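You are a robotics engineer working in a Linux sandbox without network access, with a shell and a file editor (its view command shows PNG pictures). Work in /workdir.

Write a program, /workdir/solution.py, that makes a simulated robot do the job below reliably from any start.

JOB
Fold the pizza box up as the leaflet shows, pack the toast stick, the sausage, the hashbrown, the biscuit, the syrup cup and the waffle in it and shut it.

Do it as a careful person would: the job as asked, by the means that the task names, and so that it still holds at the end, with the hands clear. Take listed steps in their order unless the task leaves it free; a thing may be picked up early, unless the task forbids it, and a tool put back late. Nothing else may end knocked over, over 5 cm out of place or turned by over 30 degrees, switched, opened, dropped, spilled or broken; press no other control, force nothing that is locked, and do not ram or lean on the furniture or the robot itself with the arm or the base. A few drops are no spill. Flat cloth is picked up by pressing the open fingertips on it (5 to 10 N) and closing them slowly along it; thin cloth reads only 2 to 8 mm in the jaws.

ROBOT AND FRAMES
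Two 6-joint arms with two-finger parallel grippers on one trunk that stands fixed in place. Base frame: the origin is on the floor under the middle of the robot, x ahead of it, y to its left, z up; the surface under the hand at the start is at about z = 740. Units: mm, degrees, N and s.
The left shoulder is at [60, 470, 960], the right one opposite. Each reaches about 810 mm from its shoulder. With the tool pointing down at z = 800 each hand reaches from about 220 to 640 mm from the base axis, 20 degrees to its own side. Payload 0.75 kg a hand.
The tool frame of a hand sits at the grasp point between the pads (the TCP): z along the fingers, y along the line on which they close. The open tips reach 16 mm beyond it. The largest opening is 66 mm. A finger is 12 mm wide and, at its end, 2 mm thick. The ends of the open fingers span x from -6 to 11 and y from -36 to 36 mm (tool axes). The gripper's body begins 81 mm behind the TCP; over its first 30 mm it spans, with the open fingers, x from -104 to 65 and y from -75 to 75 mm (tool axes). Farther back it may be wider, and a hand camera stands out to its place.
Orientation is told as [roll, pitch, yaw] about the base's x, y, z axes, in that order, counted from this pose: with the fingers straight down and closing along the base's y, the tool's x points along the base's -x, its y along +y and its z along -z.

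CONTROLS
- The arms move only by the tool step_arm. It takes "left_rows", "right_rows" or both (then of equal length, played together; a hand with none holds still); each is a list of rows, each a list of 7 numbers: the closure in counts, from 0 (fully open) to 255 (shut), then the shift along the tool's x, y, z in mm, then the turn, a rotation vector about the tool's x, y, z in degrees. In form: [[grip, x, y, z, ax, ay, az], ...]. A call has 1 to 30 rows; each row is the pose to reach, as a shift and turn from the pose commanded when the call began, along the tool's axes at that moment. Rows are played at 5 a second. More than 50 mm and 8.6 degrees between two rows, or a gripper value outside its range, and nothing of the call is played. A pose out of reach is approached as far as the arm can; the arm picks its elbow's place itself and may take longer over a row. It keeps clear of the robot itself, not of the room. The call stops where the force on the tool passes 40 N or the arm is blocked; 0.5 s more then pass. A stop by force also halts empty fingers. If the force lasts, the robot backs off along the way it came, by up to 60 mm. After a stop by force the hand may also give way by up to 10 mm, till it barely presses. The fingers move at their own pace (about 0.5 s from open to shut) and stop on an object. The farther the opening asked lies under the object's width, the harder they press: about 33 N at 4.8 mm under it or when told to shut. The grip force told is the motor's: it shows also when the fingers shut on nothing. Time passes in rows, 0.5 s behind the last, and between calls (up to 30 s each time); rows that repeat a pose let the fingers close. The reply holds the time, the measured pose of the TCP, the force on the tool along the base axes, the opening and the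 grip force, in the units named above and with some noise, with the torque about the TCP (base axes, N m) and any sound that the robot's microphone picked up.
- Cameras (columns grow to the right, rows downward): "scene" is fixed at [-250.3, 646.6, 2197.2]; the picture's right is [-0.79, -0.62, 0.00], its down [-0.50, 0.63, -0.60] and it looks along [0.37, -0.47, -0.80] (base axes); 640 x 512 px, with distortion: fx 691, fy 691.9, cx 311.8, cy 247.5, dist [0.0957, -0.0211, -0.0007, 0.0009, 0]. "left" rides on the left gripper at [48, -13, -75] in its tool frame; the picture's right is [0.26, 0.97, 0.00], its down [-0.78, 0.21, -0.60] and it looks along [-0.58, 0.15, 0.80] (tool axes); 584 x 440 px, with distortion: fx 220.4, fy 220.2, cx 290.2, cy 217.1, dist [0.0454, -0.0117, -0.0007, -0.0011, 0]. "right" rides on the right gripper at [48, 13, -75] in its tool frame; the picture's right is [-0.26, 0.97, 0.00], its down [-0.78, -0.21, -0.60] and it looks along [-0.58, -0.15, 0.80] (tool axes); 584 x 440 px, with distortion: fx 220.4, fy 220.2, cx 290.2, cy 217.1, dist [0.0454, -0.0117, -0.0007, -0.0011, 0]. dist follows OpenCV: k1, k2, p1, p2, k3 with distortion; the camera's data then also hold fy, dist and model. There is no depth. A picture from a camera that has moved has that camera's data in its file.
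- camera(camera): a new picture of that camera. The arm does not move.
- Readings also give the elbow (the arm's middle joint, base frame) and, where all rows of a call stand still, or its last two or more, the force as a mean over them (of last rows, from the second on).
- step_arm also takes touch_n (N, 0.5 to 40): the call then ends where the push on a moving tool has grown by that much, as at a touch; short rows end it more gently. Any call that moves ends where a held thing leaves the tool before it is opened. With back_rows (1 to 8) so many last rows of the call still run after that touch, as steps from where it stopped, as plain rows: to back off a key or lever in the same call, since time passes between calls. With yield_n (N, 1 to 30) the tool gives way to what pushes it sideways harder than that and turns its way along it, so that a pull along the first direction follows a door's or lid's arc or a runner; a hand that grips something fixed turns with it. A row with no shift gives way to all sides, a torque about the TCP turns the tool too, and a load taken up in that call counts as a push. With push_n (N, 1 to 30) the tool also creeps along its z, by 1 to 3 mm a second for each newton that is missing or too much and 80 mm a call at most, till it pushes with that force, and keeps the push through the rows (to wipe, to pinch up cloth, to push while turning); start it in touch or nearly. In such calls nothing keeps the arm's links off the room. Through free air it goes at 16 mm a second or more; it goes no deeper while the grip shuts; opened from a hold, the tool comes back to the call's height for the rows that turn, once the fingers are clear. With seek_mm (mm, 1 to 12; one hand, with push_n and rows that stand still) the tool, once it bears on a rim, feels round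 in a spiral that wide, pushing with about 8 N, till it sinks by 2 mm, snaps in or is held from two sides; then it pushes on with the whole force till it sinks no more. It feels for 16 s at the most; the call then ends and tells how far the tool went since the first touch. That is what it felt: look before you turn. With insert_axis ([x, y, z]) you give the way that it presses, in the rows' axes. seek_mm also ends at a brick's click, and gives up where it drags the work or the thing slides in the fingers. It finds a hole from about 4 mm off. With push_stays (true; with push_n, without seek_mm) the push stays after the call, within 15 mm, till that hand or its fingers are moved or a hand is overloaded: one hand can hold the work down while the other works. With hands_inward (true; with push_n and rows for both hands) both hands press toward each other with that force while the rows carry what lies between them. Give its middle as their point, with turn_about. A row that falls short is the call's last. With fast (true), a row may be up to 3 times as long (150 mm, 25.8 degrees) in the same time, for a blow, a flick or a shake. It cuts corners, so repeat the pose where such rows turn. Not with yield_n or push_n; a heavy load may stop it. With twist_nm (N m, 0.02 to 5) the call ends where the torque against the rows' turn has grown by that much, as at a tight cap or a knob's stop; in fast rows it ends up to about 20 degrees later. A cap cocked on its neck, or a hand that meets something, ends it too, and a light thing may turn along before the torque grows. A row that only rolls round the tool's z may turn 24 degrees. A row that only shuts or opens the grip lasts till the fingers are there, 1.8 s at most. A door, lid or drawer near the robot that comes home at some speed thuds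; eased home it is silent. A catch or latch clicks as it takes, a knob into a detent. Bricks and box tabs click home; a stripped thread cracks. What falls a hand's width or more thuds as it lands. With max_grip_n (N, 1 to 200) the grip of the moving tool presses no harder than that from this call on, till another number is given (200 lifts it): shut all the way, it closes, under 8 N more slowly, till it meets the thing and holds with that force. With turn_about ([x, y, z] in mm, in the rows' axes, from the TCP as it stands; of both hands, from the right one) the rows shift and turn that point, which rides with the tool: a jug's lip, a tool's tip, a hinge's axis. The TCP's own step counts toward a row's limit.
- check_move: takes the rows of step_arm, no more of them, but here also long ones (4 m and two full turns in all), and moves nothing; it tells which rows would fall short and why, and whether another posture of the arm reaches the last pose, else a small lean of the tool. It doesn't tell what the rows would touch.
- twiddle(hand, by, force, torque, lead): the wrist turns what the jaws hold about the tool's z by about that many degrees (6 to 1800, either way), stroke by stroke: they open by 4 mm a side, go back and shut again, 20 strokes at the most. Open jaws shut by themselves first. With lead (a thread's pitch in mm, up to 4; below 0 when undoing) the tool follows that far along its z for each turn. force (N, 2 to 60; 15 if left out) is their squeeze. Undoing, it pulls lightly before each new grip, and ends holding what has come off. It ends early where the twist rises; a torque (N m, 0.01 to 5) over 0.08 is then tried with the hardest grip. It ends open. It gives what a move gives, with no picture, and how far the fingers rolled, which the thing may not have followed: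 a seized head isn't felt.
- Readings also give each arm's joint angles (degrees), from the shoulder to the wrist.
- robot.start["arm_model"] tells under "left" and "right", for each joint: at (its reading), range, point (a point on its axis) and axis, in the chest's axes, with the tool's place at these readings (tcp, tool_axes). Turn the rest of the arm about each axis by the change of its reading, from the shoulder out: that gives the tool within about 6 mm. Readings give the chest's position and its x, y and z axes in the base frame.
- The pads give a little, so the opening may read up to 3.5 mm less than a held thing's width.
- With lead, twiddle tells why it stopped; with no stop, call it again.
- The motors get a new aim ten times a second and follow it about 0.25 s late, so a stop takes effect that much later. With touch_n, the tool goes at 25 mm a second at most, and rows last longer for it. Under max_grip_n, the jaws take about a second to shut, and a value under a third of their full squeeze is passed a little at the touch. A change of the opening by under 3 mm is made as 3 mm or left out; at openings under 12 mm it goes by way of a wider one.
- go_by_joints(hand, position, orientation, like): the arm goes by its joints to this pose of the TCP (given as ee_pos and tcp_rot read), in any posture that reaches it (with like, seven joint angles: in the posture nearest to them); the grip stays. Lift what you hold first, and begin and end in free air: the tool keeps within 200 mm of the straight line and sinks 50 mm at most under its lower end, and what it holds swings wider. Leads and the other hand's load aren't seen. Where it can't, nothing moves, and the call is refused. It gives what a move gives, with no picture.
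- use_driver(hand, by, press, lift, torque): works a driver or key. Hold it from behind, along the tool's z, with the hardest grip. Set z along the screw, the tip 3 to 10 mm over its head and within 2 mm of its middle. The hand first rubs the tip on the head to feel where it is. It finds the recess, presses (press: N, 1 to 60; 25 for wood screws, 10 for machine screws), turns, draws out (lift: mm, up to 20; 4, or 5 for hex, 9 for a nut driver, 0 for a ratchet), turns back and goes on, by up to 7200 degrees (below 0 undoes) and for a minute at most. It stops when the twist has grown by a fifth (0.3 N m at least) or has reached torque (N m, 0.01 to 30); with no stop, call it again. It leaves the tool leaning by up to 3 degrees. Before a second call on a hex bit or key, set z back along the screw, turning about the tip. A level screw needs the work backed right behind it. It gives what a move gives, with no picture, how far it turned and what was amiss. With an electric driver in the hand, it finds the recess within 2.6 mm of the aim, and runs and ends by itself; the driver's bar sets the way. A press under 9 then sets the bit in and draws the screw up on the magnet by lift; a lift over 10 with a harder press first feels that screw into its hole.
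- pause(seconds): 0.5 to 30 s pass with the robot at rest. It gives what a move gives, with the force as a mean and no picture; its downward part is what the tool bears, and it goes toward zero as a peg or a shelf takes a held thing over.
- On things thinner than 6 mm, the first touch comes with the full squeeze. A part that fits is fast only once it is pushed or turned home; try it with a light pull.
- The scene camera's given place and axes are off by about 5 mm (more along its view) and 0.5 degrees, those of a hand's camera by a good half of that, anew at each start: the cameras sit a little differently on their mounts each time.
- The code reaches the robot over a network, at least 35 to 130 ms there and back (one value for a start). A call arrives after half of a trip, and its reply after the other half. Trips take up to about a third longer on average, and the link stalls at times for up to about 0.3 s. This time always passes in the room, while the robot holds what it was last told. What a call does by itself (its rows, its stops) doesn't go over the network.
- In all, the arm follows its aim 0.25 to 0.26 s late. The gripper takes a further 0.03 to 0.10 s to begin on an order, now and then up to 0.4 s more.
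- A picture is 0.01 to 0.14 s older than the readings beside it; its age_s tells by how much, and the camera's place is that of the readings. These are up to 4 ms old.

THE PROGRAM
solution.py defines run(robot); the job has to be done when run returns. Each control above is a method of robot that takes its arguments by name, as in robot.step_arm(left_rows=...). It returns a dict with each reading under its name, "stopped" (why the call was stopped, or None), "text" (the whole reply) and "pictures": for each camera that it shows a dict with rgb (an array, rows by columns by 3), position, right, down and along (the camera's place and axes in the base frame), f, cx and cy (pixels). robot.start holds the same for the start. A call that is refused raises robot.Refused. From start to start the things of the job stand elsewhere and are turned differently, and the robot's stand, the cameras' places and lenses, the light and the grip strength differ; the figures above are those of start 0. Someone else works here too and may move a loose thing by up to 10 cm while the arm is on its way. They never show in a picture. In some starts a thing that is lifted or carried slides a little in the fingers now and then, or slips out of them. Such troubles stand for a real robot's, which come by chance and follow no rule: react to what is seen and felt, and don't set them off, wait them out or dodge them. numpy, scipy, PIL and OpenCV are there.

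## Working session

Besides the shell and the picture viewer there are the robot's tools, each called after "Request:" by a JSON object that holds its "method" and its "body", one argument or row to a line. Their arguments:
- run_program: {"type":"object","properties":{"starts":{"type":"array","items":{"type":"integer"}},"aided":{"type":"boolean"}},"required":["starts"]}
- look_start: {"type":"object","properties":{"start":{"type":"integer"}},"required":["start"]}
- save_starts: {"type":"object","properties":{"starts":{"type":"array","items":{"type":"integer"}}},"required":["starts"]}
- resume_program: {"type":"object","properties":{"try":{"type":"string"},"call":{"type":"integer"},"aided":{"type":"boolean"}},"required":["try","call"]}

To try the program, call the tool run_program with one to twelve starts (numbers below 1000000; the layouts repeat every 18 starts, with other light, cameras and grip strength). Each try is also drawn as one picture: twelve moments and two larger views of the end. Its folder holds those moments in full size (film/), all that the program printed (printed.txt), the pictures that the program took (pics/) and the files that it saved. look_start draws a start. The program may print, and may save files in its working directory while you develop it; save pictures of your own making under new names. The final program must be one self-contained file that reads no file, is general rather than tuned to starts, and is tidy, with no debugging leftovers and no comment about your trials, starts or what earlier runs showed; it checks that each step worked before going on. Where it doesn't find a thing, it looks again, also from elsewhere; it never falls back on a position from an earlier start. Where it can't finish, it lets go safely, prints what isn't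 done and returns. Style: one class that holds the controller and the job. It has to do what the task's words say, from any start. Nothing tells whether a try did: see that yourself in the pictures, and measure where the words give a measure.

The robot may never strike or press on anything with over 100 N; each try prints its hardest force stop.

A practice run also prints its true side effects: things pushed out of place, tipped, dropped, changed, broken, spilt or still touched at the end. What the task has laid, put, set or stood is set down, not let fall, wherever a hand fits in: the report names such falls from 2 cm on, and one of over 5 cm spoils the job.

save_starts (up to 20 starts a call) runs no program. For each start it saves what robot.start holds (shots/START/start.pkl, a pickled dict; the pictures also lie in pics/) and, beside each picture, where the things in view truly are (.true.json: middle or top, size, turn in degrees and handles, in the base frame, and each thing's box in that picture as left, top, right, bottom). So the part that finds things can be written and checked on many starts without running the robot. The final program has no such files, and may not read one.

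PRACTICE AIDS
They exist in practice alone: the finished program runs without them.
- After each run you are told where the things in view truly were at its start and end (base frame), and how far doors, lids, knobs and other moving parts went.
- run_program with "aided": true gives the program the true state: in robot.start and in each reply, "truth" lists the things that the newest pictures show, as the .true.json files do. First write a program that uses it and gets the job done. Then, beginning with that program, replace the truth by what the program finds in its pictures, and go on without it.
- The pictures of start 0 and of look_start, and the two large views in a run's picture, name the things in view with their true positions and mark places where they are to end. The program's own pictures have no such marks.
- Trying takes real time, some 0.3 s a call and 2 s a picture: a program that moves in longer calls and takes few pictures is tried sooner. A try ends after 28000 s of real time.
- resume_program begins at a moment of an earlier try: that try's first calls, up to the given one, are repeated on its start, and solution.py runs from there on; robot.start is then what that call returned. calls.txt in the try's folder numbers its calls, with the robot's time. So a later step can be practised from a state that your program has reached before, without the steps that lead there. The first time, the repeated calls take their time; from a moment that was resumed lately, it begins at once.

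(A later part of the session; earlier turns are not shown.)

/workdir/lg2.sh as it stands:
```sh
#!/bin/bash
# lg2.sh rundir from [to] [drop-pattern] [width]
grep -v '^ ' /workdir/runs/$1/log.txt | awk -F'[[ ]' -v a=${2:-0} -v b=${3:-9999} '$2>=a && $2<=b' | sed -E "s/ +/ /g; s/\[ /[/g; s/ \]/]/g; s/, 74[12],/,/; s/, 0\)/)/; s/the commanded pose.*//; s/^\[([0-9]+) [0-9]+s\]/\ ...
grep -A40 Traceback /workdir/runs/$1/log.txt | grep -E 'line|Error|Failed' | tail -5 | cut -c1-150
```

```bash
cd /workdir; grep ' front -\?1' runs/057_start12/log.txt; ./lg2.sh 057_start12 568
```

```text
[535 1166s] front 1 8 30 28.76826578018271
568 go [142. 25. 34. 66.] [143.8 22.3] err [0.3 1.5 -2.8] w 66.0 gf 0.0 F [0.9 0. -1.6] (362,-143,-1) NFE=78 inner=44 top=25 front=31 FFE=79
569 go [134. 34. 35. 66.] [136.7 32.1] err [0.8 2.5 -2.1] w 66.0 gf 0.1 F [1.5 1. -2.6] (362,-143,-1) NFE=78 inner=44 top=25 front=44 FFE=79
570 go [124. 41. 37. 66.] [126.7 39.1] err [1.1 2.1 -2.4] w 66.0 gf 0.0 F [0.4 0.9 -3.] (362,-143,-1) NFE=81 inner=44 top=25 front=57 FFE=82
571 go [116. 45. 39. 66.] [116.2 46.5] err [1.2 0.5 1.2] w 66.0 gf 0.1 F [1.4 1.8 -3.6] (362,-143,-1) NFE=85 inner=44 top=25 front=74 FFE=86
572 go [108. 47. 40. 66.] [107.4 49.9] err [1. -0.5 3.5] w 66.0 gf 0.1 F [-0.5 3.9 -1.5] (362,-143,-1) NFE=88 inner=44 top=25 front=85 FFE=88
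573 go [103. 46. 42. 66.] [102.3 50.3] err [1.2 -0.6 4.1] w 66.0 gf 0.0 F [-1.9 5.5 2.1] (362,-144,-1) NFE=96 inner=44 top=24 front=92 FFE=97
574 go [103. 46. 42. 66.] [102.3 50.4] err [0.8 -0.5 4.1] w 66.0 gf 0.0 F [-0.6 5.6 0.3] (362,-144,-1) NFE=95 inner=44 top=24 front=91 FFE=96
574 up err [1.3 -0.4 -0.2] w 57.7 gf 0.3 F [0.4 -1.2 19.5] (362,-144,-1) NFE=95 inner=44 top=24 front=91 FFE=96
575 dragged err [-2.3 -2.7 -5.3] w 66.0 gf 0.0 F [1. 0.8 -2.4] (368,-124,-1) NFE=87 inner=44 top=24 front=79 FFE=87
576 go [103. 46. 46. 66.] [100.1 43.3] err [-6.6 -2.8 -2.9] w 66.0 gf 0.0 F [-3.6 8.6 -0.2] (369,-124,-2) NFE=107 inner=44 top=24 front=93 FFE=110
577 go [103 46 46 46] [101.9 43.1] err [-0.3 -0.9 -3.] w 45.9 gf 0.9 F [1.1 1.4 -0.4] (369,-124,-2) NFE=94 inner=44 top=24 front=91 FFE=94
578 go [103. 44. 29. 38.] [102.5 44.8] err [0.7 -0.4 0.9] w 38.8 gf 0.3 F [-1. 3.5 1.3] (369,-123,-2) NFE=94 inner=64 top=25 front=91 FFE=94
579 go [103. 42. 22. 38.] [102.2 46.1] err [1.3 -0.9 4.2] w 38.8 gf 0.4 F [-3.1 5.3 3.3] (369,-123,-2) NFE=94 inner=67 top=26 front=91 FFE=95
580 go [103. 39. 16. 38.] [101.7 46.3] err [1.9 -2. 7.2] w 39.4 gf 2.3 F [-1.4 5.4 7.8] (369,-123,-2) NFE=94 inner=75 top=24 front=91 FFE=94
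581 go [103. 36. 11. 37.] [101.7 46.2] err [1.9 -1.6 10.3] w 37.8 gf 2.8 F [-5.1 7.9 8.9] (369,-123,-2) NFE=93 inner=82 top=24 front=91 FFE=93
582 go [103. 32. 7. 35.] [101.8 46.] err [2. -2.2 14.2] w 36.9 gf 4.5 F [-8. 13.3 11.4] (369,-123,-2) NFE=93 inner=85 top=26 front=91 FFE=93
583 go [103. 28. 4. 32.] [101.4 45.5] err [2.4 -3.6 18.1] w 35.6 gf 9.4 F [-5. 10.8 16.1] (369,-123,-2) NFE=93 inner=88 top=27 front=91 FFE=93
584 go [103. 23. 2. 28.] [101.3 43.7] err [2.5 -4.7 21.] w 33.8 gf 12.0 F [-8.1 14.3 18.2] (369,-123,-2) NFE=92 inner=93 top=28 front=91 FFE=92
585 go [103. 20. -1. 22.] [101.8 42.2] err [2.6 -6. 22.8] w 32.2 gf 12.1 F [-3.7 7.9 19.5] (369,-123,-2) NFE=92 inner=97 top=30 front=91 FFE=92
586 go [103. 16. -3. 16.] [101.9 39.5] err [2.7 -7.9 23.5] w 30.1 gf 12.8 F [-3.8 5. 19.1] (369,-123,-2) NFE=92 inner=102 top=32 front=91 FFE=92
587 go [103. 13. 0. 10.] [101.8 35.4] err [3. -9.7 23.2] w 27.0 gf 12.4 F [-2.5 5.4 14.5] (369,-123,-2) NFE=92 inner=106 top=35 front=90 FFE=92
587 clamped err [7.6 -8.1 -0.6] w 57.4 gf 0.1 F [1.2 -10.8 23.4] (369,-123,-2) NFE=92 inner=106 top=35 front=90 FFE=92
588 hard err [7.6 -8.1 -0.6] w 57.4 gf 0.0 F [2.1 -9.6 22.4] (369,-123,-2) NFE=91 inner=113 top=42 front=90 FFE=91
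588 hard err [3.4 -5.7 21.8] w 18.9 gf 20.8 F [-6.7 10.2 16.2] (369,-123,-2) NFE=91 inner=113 top=42 front=90 FFE=91
590 down err [7. -7.1 -0.3] w 57.4 gf 0.1 F [2.4 -9.4 20.2] (369,-122,-2) NFE=90 inner=121 top=58 front=90 FFE=90
590 down err [2.4 0.6 -2.9] w 8.7 gf 10.2 F [2.2 -1.3 7.5] (369,-122,-2) NFE=90 inner=121 top=58 front=90 FFE=90
592 hard2 err [6.4 -6. -0.2] w 57.4 gf 0.0 F [2.2 -7.3 19.2] (368,-121,-1) NFE=90 inner=120 top=60 front=90 FFE=90
592 hard2 err [0.9 1.7 -7.1] w 8.4 gf 23.2 F [3. -3.3 -1.9] (368,-121,-1) NFE=90 inner=120 top=60 front=90 FFE=90
593 loose err [3.8 -2.8 -0.3] w 57.4 gf 0.0 F [2.3 -6.3 17.5] (365,-118,-1) NFE=90 inner=109 top=45 front=89 FFE=90
594 left off err [1.1 0.5 -0.3] w 57.4 gf 0.1 F [0.1 -4.8 18.9] (362,-114,-1) NFE=82 inner=70 top=31 front=51 FFE=84
595 right off err [1. -0.8 -1.1] w 54.9 gf 0.1 F [0.6 0.3 -0.9] (358,-115,-1) NFE=81 inner=70 top=31 front=51 FFE=84
598 look right 175/0 d [-3.8 -2.6 0.] 
598 latched err [1.1 -2.7 -0.] w 63.9 gf 0.0 F [-2.3 -0.9 -1.1] (358,-115,-1) NFE=81 inner=70 top=31 front=51 near=83 FFE=84 far=86
598 strain [inf,inf] [-0. -0.7 -0.7]
603 wing held err [0.8 0. -0.5] w 1.9 gf 23.0 F [0.7 0.3 0.] (358,-115,0) NFE=81 inner=70 top=31 front=50 FFE=84
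604 swing (8,8) err [0.2 1.7 1.2] w 1.9 gf 23.1 F [1.9 -0.2 -0.5] (359,-112,743,-1,1) NFE=81 inner=70 top=31 front=50 FFE=84 lid=8
605 swing (16,16) err [0.2 1.4 3.2] w 1.9 gf 22.7 F [0.4 -0.3 -0.5] (359,-111,744,-1,2) NFE=81 inner=70 top=31 front=50 FFE=84 lid=17
606 swing (26,25) err [-2.5 1.3 0.9] w 1.9 gf 23.1 F [-2. -0.2 -1.4] (358,-106,747,-1,3) NFE=81 inner=70 top=31 front=50 FFE=83 lid=33
607 swing (36,34) err [-1.4 1.4 1.8] w 1.9 gf 23.0 F [-0.4 0.2 1.] (358,-101,750,-1,5) NFE=81 inner=69 top=31 front=50 FFE=83 lid=51
608 swing (46,42) err [-0.6 0.4 0.6] w 1.9 gf 23.2 F [-2. -2.4 -0.3] (358,-98,752,-1,6) NFE=81 inner=69 top=31 front=49 FFE=83 lid=68
612 lid free err [-0.8 0.9 -0.3] w 40.0 gf 0.1 F [0.4 0.3 -1.5] (358,-106,0) NFE=81 inner=69 top=31 front=49 FFE=83 far=85
613 sync [358. -109. -0.6] {'NFE': 81,'inner': 69,'top': 31,'front': 49,'FFE': 83,'FW': 90,'FBE': 74,'far': 85}
617 push (12,10,160,62) err [-0.3 -1. -1.3] w 49.0 gf 0.0 F [-1. 0.2 -0.4] (361,-159,0) NFE=79 inner=71 top=32 front=15 FFE=78 lid=40
618 push (25,20,155,62) err [-0.8 -1.3 -1.2] w 49.0 gf 0.0 F [-1. -0.5 -0.3] (361,-157,759,0,10) NFE=79 inner=70 top=31 front=25 FFE=78 lid=44
619 push (40,28,150,60) err [1. 0.2 -0.4] w 49.0 gf 0.1 F [1.5 -0.9 -1.5] (361,-149,785,0,26) NFE=78 inner=70 top=31 front=35 FFE=78 lid=44
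620 push (58,28,110,56) err [3.2 -2.9 1.8] w 49.0 gf 0.2 F [0.5 -2.8 1.6] (362,-131,806,0,39) NFE=78 inner=79 top=35 front=40 FFE=79 lid=38 back=2
621 push (75,25,65,52) err [2.7 -2.4 0.8] w 49.0 gf 0.2 F [1. -1.9 0.3] (368,-133,778,0,21) NFE=91 inner=95 top=45 front=25 FFE=91 back=85
622 push (88,28,55,46) err [3.4 -4.8 1.] w 49.0 gf 0.1 F [0.4 -4. 1.8] (370,-117,773,0,18) NFE=94 inner=110 top=48 front=25 FFE=94 back=98
623 push (90,40,55,38) err [4.9 -6.3 1.] w 49.3 gf 0.4 F [-0.2 -5.2 3.6] (372,-103,770,-1,16) NFE=95 inner=115 top=49 front=28 FFE=95 back=98
624 push (90,50,55,30) err [-0.3 -1.7 -0.1] w 49.0 gf 0.7 F [-0.5 -0.2 -1.2] (370,-75,0) NFE=95 inner=108 top=44 front=28 FFE=95 lid=44 back=76
625 push (90,60,58,24) err [0.8 -1.7 1.6] w 49.0 gf 0.0 F [-1.3 -0.7 0.7] (370,-75,0) NFE=95 inner=108 top=44 front=28 FFE=95 lid=48 back=80
626 push (90,70,62,18) err [1. 0.3 2.1] w 49.0 gf 0.0 F [-0.3 -1. 0.9] (370,-75,0) NFE=95 inner=108 top=44 front=28 FFE=95 lid=54 back=85
627 push (90,80,70,12) err [1. -0.7 2.7] w 49.0 gf 0.1 F [0.6 -0.9 1.4] (370,-75,0) NFE=95 inner=108 top=44 front=28 FFE=95 lid=61 back=90
628 push (90,88,80,8) err [2.6 -3.6 3.5] w 49.3 gf 1.3 F [-1.2 -3.5 5.3] (371,-73,0) NFE=99 inner=108 top=43 front=31 FFE=99 lid=70 back=93
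630 pressed err [5.9 -8.9 4.7] w 49.3 gf 0.8 F [-1.2 -3.6 9.] (374,-59,0) NFE=108 inner=105 top=40 front=34 FFE=108 lid=72 back=93
632 released err [0.4 -0.9 2.3] w 49.0 gf 0.0 F [-0.6 0.4 -0.7] (374,-60,-1) NFE=98 inner=105 top=41 front=31 FFE=98 lid=70 back=89
633 released err [-0.2 -0.9 2.] w 49.0 gf 0.0 F [1.7 2.2 0.8] (373,-60,-1) NFE=98 inner=104 top=41 front=31 FFE=98 lid=70
634 end err [-0.2 -0.9 2.] w 49.0 gf 0.0 F [1.7 2.2 0.8] (373,-60,-1) NFE=98 inner=104 top=41 front=31 FFE=98 lid=70
634 MARK end call 634
```

```bash
cd /workdir && wc -l src/*.py && cat mk.sh && cat src/a_head.py src/b_motion.py
```

```text
  254 src/a_head.py
  238 src/b_motion.py
  265 src/c_vision.py
  152 src/c_wplace.py
  254 src/d_fold.py
  186 src/e_walls.py
   39 src/x_job.py
  154 src/z_dev.py
 1542 total
#!/bin/bash
# usage: mk.sh experiment.py [resume mark files...]
cd /workdir
e=$1; shift
R="["; for m in "$@"; do R="$R'/workdir/$m',"; done; R="$R]"
{ cat src/[a-x]_*.py; echo; echo "RESUME = $R"; cat src/z_dev.py; echo; cat exp/common.py; echo; cat exp/$e; } > solution.py
python3 -m py_compile solution.py
for m in "$@"; do python3 -c "
import pickle;print('$m: resume at call',pickle.load(open('$m','rb'))['calls'])"; done
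date
"""Folds a flat pizza box blank, packs six foods into it and shuts it.

Units are mm, degrees and N. A hand's pose is that of its tip: the middle of the line
between the two fingertips. The box frame lies on the table under the middle of the box's
floor, with y toward the front wall, x toward the far side wall and z up.
"""
import re
from collections import namedtuple
from functools import partial
from itertools import product

import cv2
import numpy as np
from scipy.ndimage import map_coordinates
from scipy.spatial.transform import Rotation

X, Y, Z = np.eye(3)
HANDS = ("left", "right")
TABLE = 740.0

# The arms.
SHOULDER = {"left": np.array([60.0, 470.0, 960.0]), "right": np.array([60.0, -470.0, 960.0])}
MIRROR = {"left": np.array([-1, 1, 1, -1, 1, -1]), "right": np.ones(6)}
UPPER_ARM, FOREARM, HAND_LENGTH = np.array([60.0, 0.0, 300.0]), 300.0, 199.7
JOINT_LOW = np.array([-172, -100, 24, -172, -102, -172])
JOINT_HIGH = np.array([172, 67, 174, 172, 122, 172])
STIFFNESS = np.array([1.4, 5.0, 5.3, 1.4, 2.5, 0.25])  # N m per degree
TIP = np.array([3.0, 0.0, 16.0])
DOWN = np.diag([-1.0, 1.0, -1.0])
OPEN = 66.0
TIP_THICKNESS, TIP_WIDTH = 2.3, 10.0
PIN = 15.0  # the force that pins the card to the table
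STEEPEST = 46.0  # how far the hand leans with a fingertip on the table

PARKED = {"left": np.array([290.0, 470.0, 1000.0]), "right": np.array([190.0, -700.0, 1060.0])}
BEAM = 200.0  # no part of a hand may come nearer to the robot's frame than this x

# The map of the table.
MAP_CORNER, MAP_SIZE, MAP_STEP = np.array([0.0, -1100.0]), (1000, 1800), 5.0

# The blank: for each panel its parent, a point and the axis of its crease, and its outline.
CARD = 3.0


def mirrored(half):
    return half + [(-x, y) for x, y in half[::-1]]


def blank_panels():
    panels = {
        "floor": (None, (0, 0), X, mirrored([(96.5, 101.5), (96.5, -101.5)])),
        "front": ("floor", (0, 101.5), X, mirrored([(97.8, 154.6), (97.8, 101.5)])),
        "top": ("front", (0, 154.6), X, mirrored([(92.5, 161.4), (96.5, 154.6)])),
        "inner": ("top", (0, 161.4), X, mirrored(
            [(36, 211.5), (37.5, 214.3), (68.5, 214.3), (70, 211.5), (92.5, 211.5), (92.5, 161.4)])),
        "back": ("floor", (0, -101.5), -X, mirrored([(96.5, -101.5), (96.5, -157.2)])),
        "lid": ("back", (0, -157.2), -X, mirrored([(92, -157.2), (92, -346)])),
        "flap": ("lid", (0, -346), -X, mirrored([(87, -346), (75, -391)])),
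    }
    for name, s in (("far", 1), ("near", -1)):
        parts = {
            name: ("floor", (96.5, 0), -s * Y, [(96.5, 98), (149.7, 98), (149.7, -98), (96.5, -98)]),
            name + " front ear": (name, (0, 98), X, [
                (99.7, 98), (99.7, 157), (138, 157), (148, 137.5), (148, 98)]),
            name + " back ear": (name, (0, -98), -X, [
                (148, -98), (148, -140), (138, -160.3), (99.7, -160.3), (99.7, -98)]),
            name + " wing": ("lid", (92, 0), -s * Y, [
                (92, -162), (104, -166), (120, -181.5), (136, -208), (136, -323), (92, -340.5)]),
        }
        for part, (parent, (x, y), axis, outline) in parts.items():
            panels[part] = (parent, (s * x, y), axis, [(s * a, b) for a, b in outline][::s])
    return panels


PANELS = blank_panels()
SIDES = {"near": -1, "far": 1}
CREASES = [name for name in PANELS if name != "floor"]
SLOTS = [[(s * 35, 97.6), (s * 35, 92), (s * 71, 92), (s * 71, 97.6)][::s] for s in (1, -1)]

FLAT = 8.0  # a panel under this angle has no gap for a fingertip
HOLD = 15.0  # how long a crease is held bent so that it sets
# Panels that are stood up: length, wanted angle, least angle, and how far they are bent over for that.
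STANDING = {"near": (53.2, 84, 76, 156), "far": (53.2, 84, 76, 156), "wing": (44, 85, 78, 155),
            "flap": (45, 92, 88, 165), "inner": (53.5, 75, 58, 150)}

# Where each quantity sits in the estimator's state.
JOINTS = {"left": slice(0, 6), "right": slice(6, 12)}
MOUNT = {"left": slice(12, 15), "right": slice(15, 18)}
SCENE, BOX, WOBBLE = slice(18, 24), slice(24, 27), slice(27, 33)
FOLD = {name: 33 + i for i, name in enumerate(CREASES)}
STATE_SIZE = 33 + len(CREASES)


Crease = namedtuple("Crease", "origin out sense tilt lean")
Fit = namedtuple("Fit", "state covariance right wrong")  # with the numbers of edge points that fit and that lie on wood


class Failed(Exception):
    """A step of the job could not be done."""


def vec(*values):
    return np.array(values, float)


def unit(v):
    return v / (np.linalg.norm(v, axis=-1, keepdims=True) + 1e-12)


def turn(rotvec):
    """The rotation matrix of a rotation vector in degrees."""
    return cv2.Rodrigues(np.radians(np.asarray(rotvec, float)))[0]


def turn_of(matrix):
    return Rotation.from_matrix(matrix).as_rotvec(degrees=True)


def from_rpy(rpy):
    return Rotation.from_euler("xyz", rpy, degrees=True).as_matrix() @ DOWN


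def to_rpy(matrix):
    return Rotation.from_matrix(matrix @ DOWN).as_euler("xyz", degrees=True)


def wrap(angle, period=360.0):
    return (angle + period / 2) % period - period / 2


def excess(value):
    return np.maximum(value, 0)


def lasting(angle, held=0.0):
    """The angle to which a crease springs back once it was bent that far for so many seconds."""
    return (0.66 - 0.1 * np.exp(-held / 8)) * (angle - 13.4)


def links(hand, q):
    """The elbow, the wrist, the tip, the tool's axes and the six joint axes."""
    q = q * MIRROR[hand]
    base = turn(Z * q[0])
    fore = base @ turn(Y * (q[1] + q[2]))
    rolled = fore @ turn(Z * q[3])
    tool = rolled @ turn(Y * q[4]) @ turn(Z * q[5])
    elbow = SHOULDER[hand] + base @ turn(Y * q[1]) @ UPPER_ARM
    wrist = elbow + fore[:, 2] * FOREARM
    axes = np.array([Z, base[:, 1], base[:, 1], fore[:, 2], rolled[:, 1], tool[:, 2]])
    return elbow, wrist, wrist + tool @ (TIP + Z * HAND_LENGTH), tool, axes * MIRROR[hand][:, None]


def forward(hand, q):
    return links(hand, q)[2:4]


def inverse(hand, tip, tool, like=None):
    """Joint angles for a pose, the wrist's nearest to `like`; None beyond the arm's reach."""
    wrist = tip - tool @ (TIP + Z * HAND_LENGTH) - SHOULDER[hand]
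    upper = np.linalg.norm(UPPER_ARM)
    cosine = (wrist @ wrist - upper ** 2 - FOREARM ** 2) / (2 * upper * FOREARM)
    if abs(cosine) > 1:
        return None
    bend = np.arccos(cosine)
    lean = (np.arctan2(np.hypot(*wrist[:2]), wrist[2])
            - np.arctan2(FOREARM * np.sin(bend), upper + FOREARM * cosine))
    crook = np.arctan2(UPPER_ARM[0], UPPER_ARM[2])
    arm = np.degrees([np.arctan2(wrist[1], wrist[0]), lean - crook, bend + crook])
    m = (turn(Z * arm[0]) @ turn(Y * (arm[1] + arm[2]))).T @ tool
    roll, pitch, spin = np.degrees([np.arctan2(m[1, 2], m[0, 2]), np.arccos(np.clip(m[2, 2], -1, 1)),
                                    np.arctan2(m[2, 1], -m[2, 0])])
    ways = [np.r_[arm, roll, pitch, spin] * MIRROR[hand],
            np.r_[arm, wrap(roll + 180), -pitch, wrap(spin + 180)] * MIRROR[hand]]
    if like is None:
        return min(ways, key=lambda q: abs(q[3]))
    return min(ways, key=lambda q: np.abs(q - like)[3:].sum())


def pixels(picture, points):
    """Where points, given in the camera's axes, lie in its picture."""
    depth = np.maximum(points[..., 2], 1e-3)
    x, y = points[..., 0] / depth, points[..., 1] / depth
    r = np.minimum(x * x + y * y, 4)
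    k1, k2, p1, p2, k3 = picture["dist"]
    gain = 1 + r * (k1 + r * (k2 + r * k3))
    return np.stack([picture["f"] * (x * gain + 2 * p1 * x * y + p2 * (r + 2 * x * x)) + picture["cx"],
                     picture["fy"] * (y * gain + p1 * (r + 2 * y * y) + 2 * p2 * x * y) + picture["cy"]], -1)


def in_view(points):
    return np.hypot(points[..., 0], points[..., 1]) < 1.9 * points[..., 2]


def camera_axes(picture):
    return np.array([picture["right"], picture["down"], picture["along"]], float).T


def sample(image, where):
    return map_coordinates(image, [where[..., 1], where[..., 0]], order=1, mode="nearest")


def depth_map(mask):
    """How far inside a mask of the table each place lies; below zero outside it."""
    inner, outer = (cv2.distanceTransform(np.uint8(m), cv2.DIST_L2, 5) for m in (mask, ~mask))
    return (inner - outer) * MAP_STEP


def on_map(image, places):
    return sample(image, ((places[..., :2] - MAP_CORNER) / MAP_STEP)[..., ::-1])


def family(name):
    """A panel and all that hang on it."""
    return [name] + [other for child in CREASES if PANELS[child][0] == name for other in family(child)]


def panel_poses(state):
    """For each panel, the rotation and shift from the flat blank to the base frame."""
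    x, y, yaw = state[BOX]
    poses = {"floor": (turn(Z * yaw), vec(x, y, TABLE))}
    for name in CREASES:
        parent, (px, py), axis, _ = PANELS[name]
        rotation, shift = poses[parent]
        pivot = vec(px, py, CARD / 2)
        folded = rotation @ turn(axis * state[FOLD[name]])
        poses[name] = (folded, shift + rotation @ pivot - folded @ pivot)
    return poses


def cut_edges():
    """Points along the blank's cut edges: panel, place, direction and outward normal."""
    names, places, ways = [], [], []
    outlines = [(name, PANELS[name][3]) for name in PANELS] + [("floor", slot) for slot in SLOTS]
    for name, outline in outlines:
        for a, b in zip(outline, outline[1:] + outline[:1]):
            a, b = vec(*a, 0), vec(*b, 0)
            length = np.linalg.norm(b - a)
            if length < 9:
                continue
            way = (b - a) / length
            for s in np.linspace(3, length - 3, int(length / 5) + 1):
                beyond = a + way * s + np.cross(Z, way) * 1.0
                joined = any(cv2.pointPolygonTest(np.float32(other[3]), tuple(beyond[:2]), False) >= 0
                             for key, other in PANELS.items() if key != name)
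                if not joined:
                    names.append(name)
                    places.append(a + way * s)
                    ways.append(way)
    return np.array(names), np.array(places), np.array(ways), np.cross(Z, ways)


EDGE_PANEL, EDGE_PLACE, EDGE_WAY, EDGE_OUT = cut_edges()


class PizzaBoxJob:
    """The arms' controller, the estimator of arms and box, and the job."""

    def __init__(self, robot):
        self.robot = robot
        self.reading = robot.start
        self.state = np.zeros(STATE_SIZE)
        spread = np.full(STATE_SIZE, 1e-3)
        for hand in HANDS:
            spread[JOINTS[hand]] = [0.7, 0.6, 0.6, 2.2, 2.2, 2.5]
            spread[MOUNT[hand]] = 0.35
        spread[SCENE] = [6, 6, 8, 0.5, 0.5, 0.5]
        self.covariance = np.diag(spread ** 2)
        self.camera_shift = {hand: np.zeros(3) for hand in HANDS}
        self.command = {}
        self.aim = {}
        self.trend = {hand: np.zeros(6) for hand in HANDS}
        self.trim = {hand: np.zeros(6) for hand in HANDS}
        self.effort = {hand: np.zeros(6) for hand in HANDS}
        self.width = {hand: OPEN for hand in HANDS}
        self.force = {hand: np.zeros(3) for hand in HANDS}
        self.load = {hand: np.zeros(3) for hand in HANDS}
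        self.squeeze = 200.0
        self.carrying = False
        self.room = self.support = None

    # ------------------------------------------------------------------ the arms

    def call(self, control, **arguments):
        reply = getattr(self.robot, control)(**arguments)
        if "left_ee_pos" in reply:
            self.reading = reply
        return reply

    def read_pose(self, hand):
        tool = from_rpy(self.reading[hand + "_tcp_rot"])
        return vec(*self.reading[hand + "_ee_pos"]) + tool @ TIP, tool

    def read_joints(self, hand):
        rough = np.delete(vec(*self.reading[hand + "_joint angles"]), 2)
        fine = inverse(hand, *self.read_pose(hand), like=rough)
        return rough if fine is None else fine

    def joints(self, hand):
        """The true joint angles, as far as they are known."""
        return self.read_joints(hand) + self.state[JOINTS[hand]]

    def pose(self, hand):
        return forward(hand, self.joints(hand))

    def leeway(self, hand, q):
        """How far each joint is from its limits; below zero for a pose that is out of reach."""
        if q is None:
            return -np.ones(6)
        read = q - self.state[JOINTS[hand]]
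        return np.minimum(read - JOINT_LOW, JOINT_HIGH - read)

    def reaches(self, hand, tip, tool, margin=4.0):
        return self.leeway(hand, inverse(hand, tip, tool)).min() > margin

    def order(self, hand, tip, tool):
        """Commands a pose outright; rows count from the commanded pose, which a stop leaves unknown."""
        self.command[hand] = tip, tool
        self.call("go_by_joints", hand=hand, position=list(map(float, tip - tool @ TIP)),
                  orientation=list(map(float, to_rpy(tool))))

    def anchor(self, hand):
        self.aim[hand], self.force[hand], self.effort[hand] = self.joints(hand), np.zeros(3), np.zeros(6)
        self.order(hand, *self.read_pose(hand))

    def motor_pose(self, hand, q, force, trend):
        """The pose to command so that the soft joints, moving with that trend, are at q and exert the force."""
        elbow, wrist, tip, _, axes = links(hand, q)
        reach = np.hypot(*(wrist - SHOULDER[hand])[:2])
        sag = vec(0, 0.0024 * reach, 0.37, 0, 0, 0)
        friction = vec(0.15, 0.15 + 0.0014 * reach, 0.48, 0.2, 0.27, 0.17)
        pivots = np.array([SHOULDER[hand]] * 2 + [elbow] + [wrist] * 3)
        torque = np.cross(axes, tip - pivots) @ force / 1000
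        lead = friction * trend - sag + torque / STIFFNESS + self.trim[hand] + self.effort[hand]
        return forward(hand, q - self.state[JOINTS[hand]] + lead)

    def play(self, tracks, trend=None):
        """Plays, for each hand, a list of (joint angles, opening, force), one entry a row.

        The lead that overcomes the joints' friction is taken back at the end: a joint that rests has none.
        """
        count = max(len(track) for track in tracks.values()) + 2
        poses = {}
        for hand, track in tracks.items():
            poses[hand] = []
            for k, (q, width, force) in enumerate(track + track[-1:] * (count - len(track))):
                if k < len(track):
                    self.trend[hand] = np.clip((q - self.aim[hand]) / 0.04, -1, 1) if trend is None else trend
                self.aim[hand], self.width[hand], self.force[hand] = q, width, force
                poses[hand].append((*self.motor_pose(hand, q, force, self.trend[hand] * (k <= len(track))), width))
        rows = [{hand: poses[hand][i] for hand in tracks} for i in range(count)]
        while rows:
            batch, last = [], self.command
            while rows and len(batch) < 30:
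                now = rows[0]
                parts = 1 + int(max(max(np.linalg.norm(now[h][0] - last[h][0]) / 47,
                                        np.linalg.norm(turn_of(last[h][1].T @ now[h][1])) / 8.4) for h in tracks))
                last = {h: (*self.between(last[h], now[h], 1 / parts), now[h][2]) for h in tracks}
                if any(np.linalg.norm(turn_of(self.command[h][1].T @ last[h][1])) > 150 for h in tracks):
                    break
                batch.append(last)
                rows = rows[parts == 1:]
            rows = batch[self.send(batch):] + rows

    def send(self, batch):
        """Sends one call's rows; tells how many of them were played."""
        arguments = {}
        for hand in batch[0]:
            tip, tool = self.command[hand]
            arguments[hand + "_rows"] = [
                [float(np.clip(255 * (1 - width / OPEN), 0, 255)),
                 *map(float, (p - r @ TIP - tip + tool @ TIP) @ tool), *map(float, turn_of(tool.T @ r))]
                for p, r, width in (row[hand] for row in batch)]
        reply = self.call("step_arm", max_grip_n=self.squeeze, **arguments)
        stop = reply["stopped"] or ""
        if "left the tool" in stop and not self.carrying:
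            played = int(re.search(r"row (\d+)", stop).group(1))
            for hand, (tip, tool, _) in batch[played - 1].items():
                self.order(hand, tip, tool)
            return played
        if stop or "out of reach" in reply["text"]:
            for hand in batch[0]:
                self.anchor(hand)
            raise Failed("the arm stopped short: " + (stop or "out of reach"))
        for hand in batch[0]:
            self.command[hand] = batch[-1][hand][:2]
        return len(batch)

    @staticmethod
    def between(a, b, share):
        return a[0] + (b[0] - a[0]) * share, a[1] @ turn(turn_of(a[1].T @ b[1]) * share)

    def track(self, hand, waypoints, speed, start=None, least=1):
        """Rows along straight lines through waypoints: (tip, tool[, opening[, force]])."""
        q, width, force = start or (self.aim[hand], self.width[hand], self.force[hand])
        here = forward(hand, q)
        rows = []
        for tip, tool, *rest in waypoints:
            new_width = rest[0] if rest and rest[0] is not None else width
            new_force = rest[1] if len(rest) > 1 else np.zeros(3)
            count = max(least, int(np.ceil(max(np.linalg.norm(tip - here[0]) / speed,
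                                               np.linalg.norm(turn_of(here[1].T @ tool)) / 7.5))))
            for k in range(1, count + 1):
                q = inverse(hand, *self.between(here, (tip, tool), k / count), like=q)
                if self.leeway(hand, q).min() < 0:
                    raise Failed(f"the {hand} hand can't reach {np.round(tip)}")
                rows.append((q, width + (new_width - width) * k / count, force + (new_force - force) * k / count))
            here, width, force = (tip, tool), new_width, new_force
        return rows

    def move(self, hand, *waypoints, speed=35.0):
        self.play({hand: self.track(hand, waypoints, speed)})

    def settle(self, hand, tolerance=1.2, tries=4):
        """In free air, trims the command till the tip rests where it was aimed."""
        for _ in range(tries):
            if np.linalg.norm(self.pose(hand)[0] - forward(hand, self.aim[hand])[0]) < tolerance:
                break
            error = self.aim[hand] - self.joints(hand)
            away = np.abs(error) > [0.05, 0.07, 0.08, 0.2, 0.15, 0.3]
            onward = away & (np.sign(error) * self.trend[hand] > 0.9)
            self.trim[hand] += np.clip(error, -1, 1) * np.where(onward, 0.9, 0.4 * away)
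            self.play({hand: [(self.aim[hand], self.width[hand], self.force[hand])]}, np.sign(error) * away)

    def strive(self, hand):
        """Under a load, asks more of the joints that have given way; tells how far off the tip is."""
        limit = vec(3.5, 1.5, 1.2, 1.5, 1.0, 2.0)
        self.effort[hand] = np.clip(self.effort[hand] + 0.9 * (self.aim[hand] - self.joints(hand)), -limit, limit)
        return np.linalg.norm(self.pose(hand)[0] - forward(hand, self.aim[hand])[0])

    def grip(self, hand, width, rows=1):
        self.play({hand: [(self.aim[hand], width, self.force[hand])] * rows})

    def strain(self, hand, poses):
        """How awkward a series of poses is for the arm: near limits, stretched, or with the wrist straight."""
        q, cost = None, 0.0
        for tip, tool, *_ in poses:
            q = inverse(hand, tip, tool, like=q)
            room = self.leeway(hand, q)
            if room.min() < 4:
                return np.inf
            cost = max(cost, np.maximum(20 - room, 0).sum() + 2 * max(20 - abs(q[4]), 0))
        return cost + abs(inverse(hand, *poses[0][:2])[5] - self.aim[hand][5]) / 60

    def travel(self, hand, tip, tool, width=None, height=TABLE + 110):
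        """Goes up to a height, over by the joints, and straight down to a pose."""
        here, axes = forward(hand, self.aim[hand])
        self.effort[hand] = np.zeros(6)
        width = self.width[hand] if width is None else width
        rows = self.track(hand, [(here + Z * max(height - here[2], 0), axes)], 45) if here[2] < height - 5 else []
        start, opening = (rows[-1][0] if rows else self.aim[hand]), self.width[hand]
        above = tip + Z * max(height - tip[2], 0)
        goal = inverse(hand, above, tool)
        if self.leeway(hand, goal).min() < 0:
            raise Failed(f"the {hand} hand can't reach {np.round(tip)}")
        way = [forward(hand, start + (goal - start) * k / 20) for k in range(21)]
        count = 1 + int(20 * max(max(np.linalg.norm(b[0] - a[0]) / 42, np.linalg.norm(turn_of(a[1].T @ b[1])) / 7.5)
                                 for a, b in zip(way, way[1:])))
        q = start
        for k in range(1, count + 1):
            q = start + (goal - start) * k / count
            place, axes = forward(hand, q)
            lifted = inverse(hand, place + Z * max(min(height, above[2]) - place[2], 0), axes, like=q)
            rows.append((q if lifted is None else lifted, opening + (width - opening) * k / count, np.zeros(3)))
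        self.play({hand: rows + self.track(hand, [(tip, tool, width)], 30, start=rows[-1])})

    def regulate(self, hand, force, most=9.0):
        """Trims what is asked of the joints toward that force on the world; tells how much push is missing."""
        miss = vec(*self.reading[hand + "_contact_force"]) + force
        miss[:2] -= np.clip(miss[:2], -1.5, 1.5)
        self.force[hand] = self.force[hand] + np.maximum(miss * [0.5, 0.5, 0.8], [-99, -99, -most])
        return -miss[2]

    def bear(self, hand, waypoints, force, speed=7.0, rows=14):
        """Goes through waypoints while the fingertips bear on the card, in the end with that force."""
        track = self.track(hand, waypoints, speed)
        rise = (force - self.load[hand]) / len(track)
        for k in range(0, len(track), rows):
            part = track[k:k + rows]
            self.play({hand: [(q, width, self.force[hand] + rise * (i + 1)) for i, (q, width, _) in enumerate(part)]})
            self.load[hand] = self.load[hand] + rise * len(part)
            self.regulate(hand, self.load[hand], 5.0)

    def press(self, hand, pose, push):
        """Comes down to a pose and presses till the force is there."""
        self.load[hand] = -Z * push
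        track = self.track(hand, [pose], 6)
        self.play({hand: track + [(*track[-1][:2], -Z * push * share) for share in (0, 0.5, 1)]})
        for _ in range(6):
            if abs(self.regulate(hand, -Z * push)) < 3.5:
                return
            self.grip(hand, self.width[hand])
        raise Failed(f"the {hand} hand finds nothing to press on")
```

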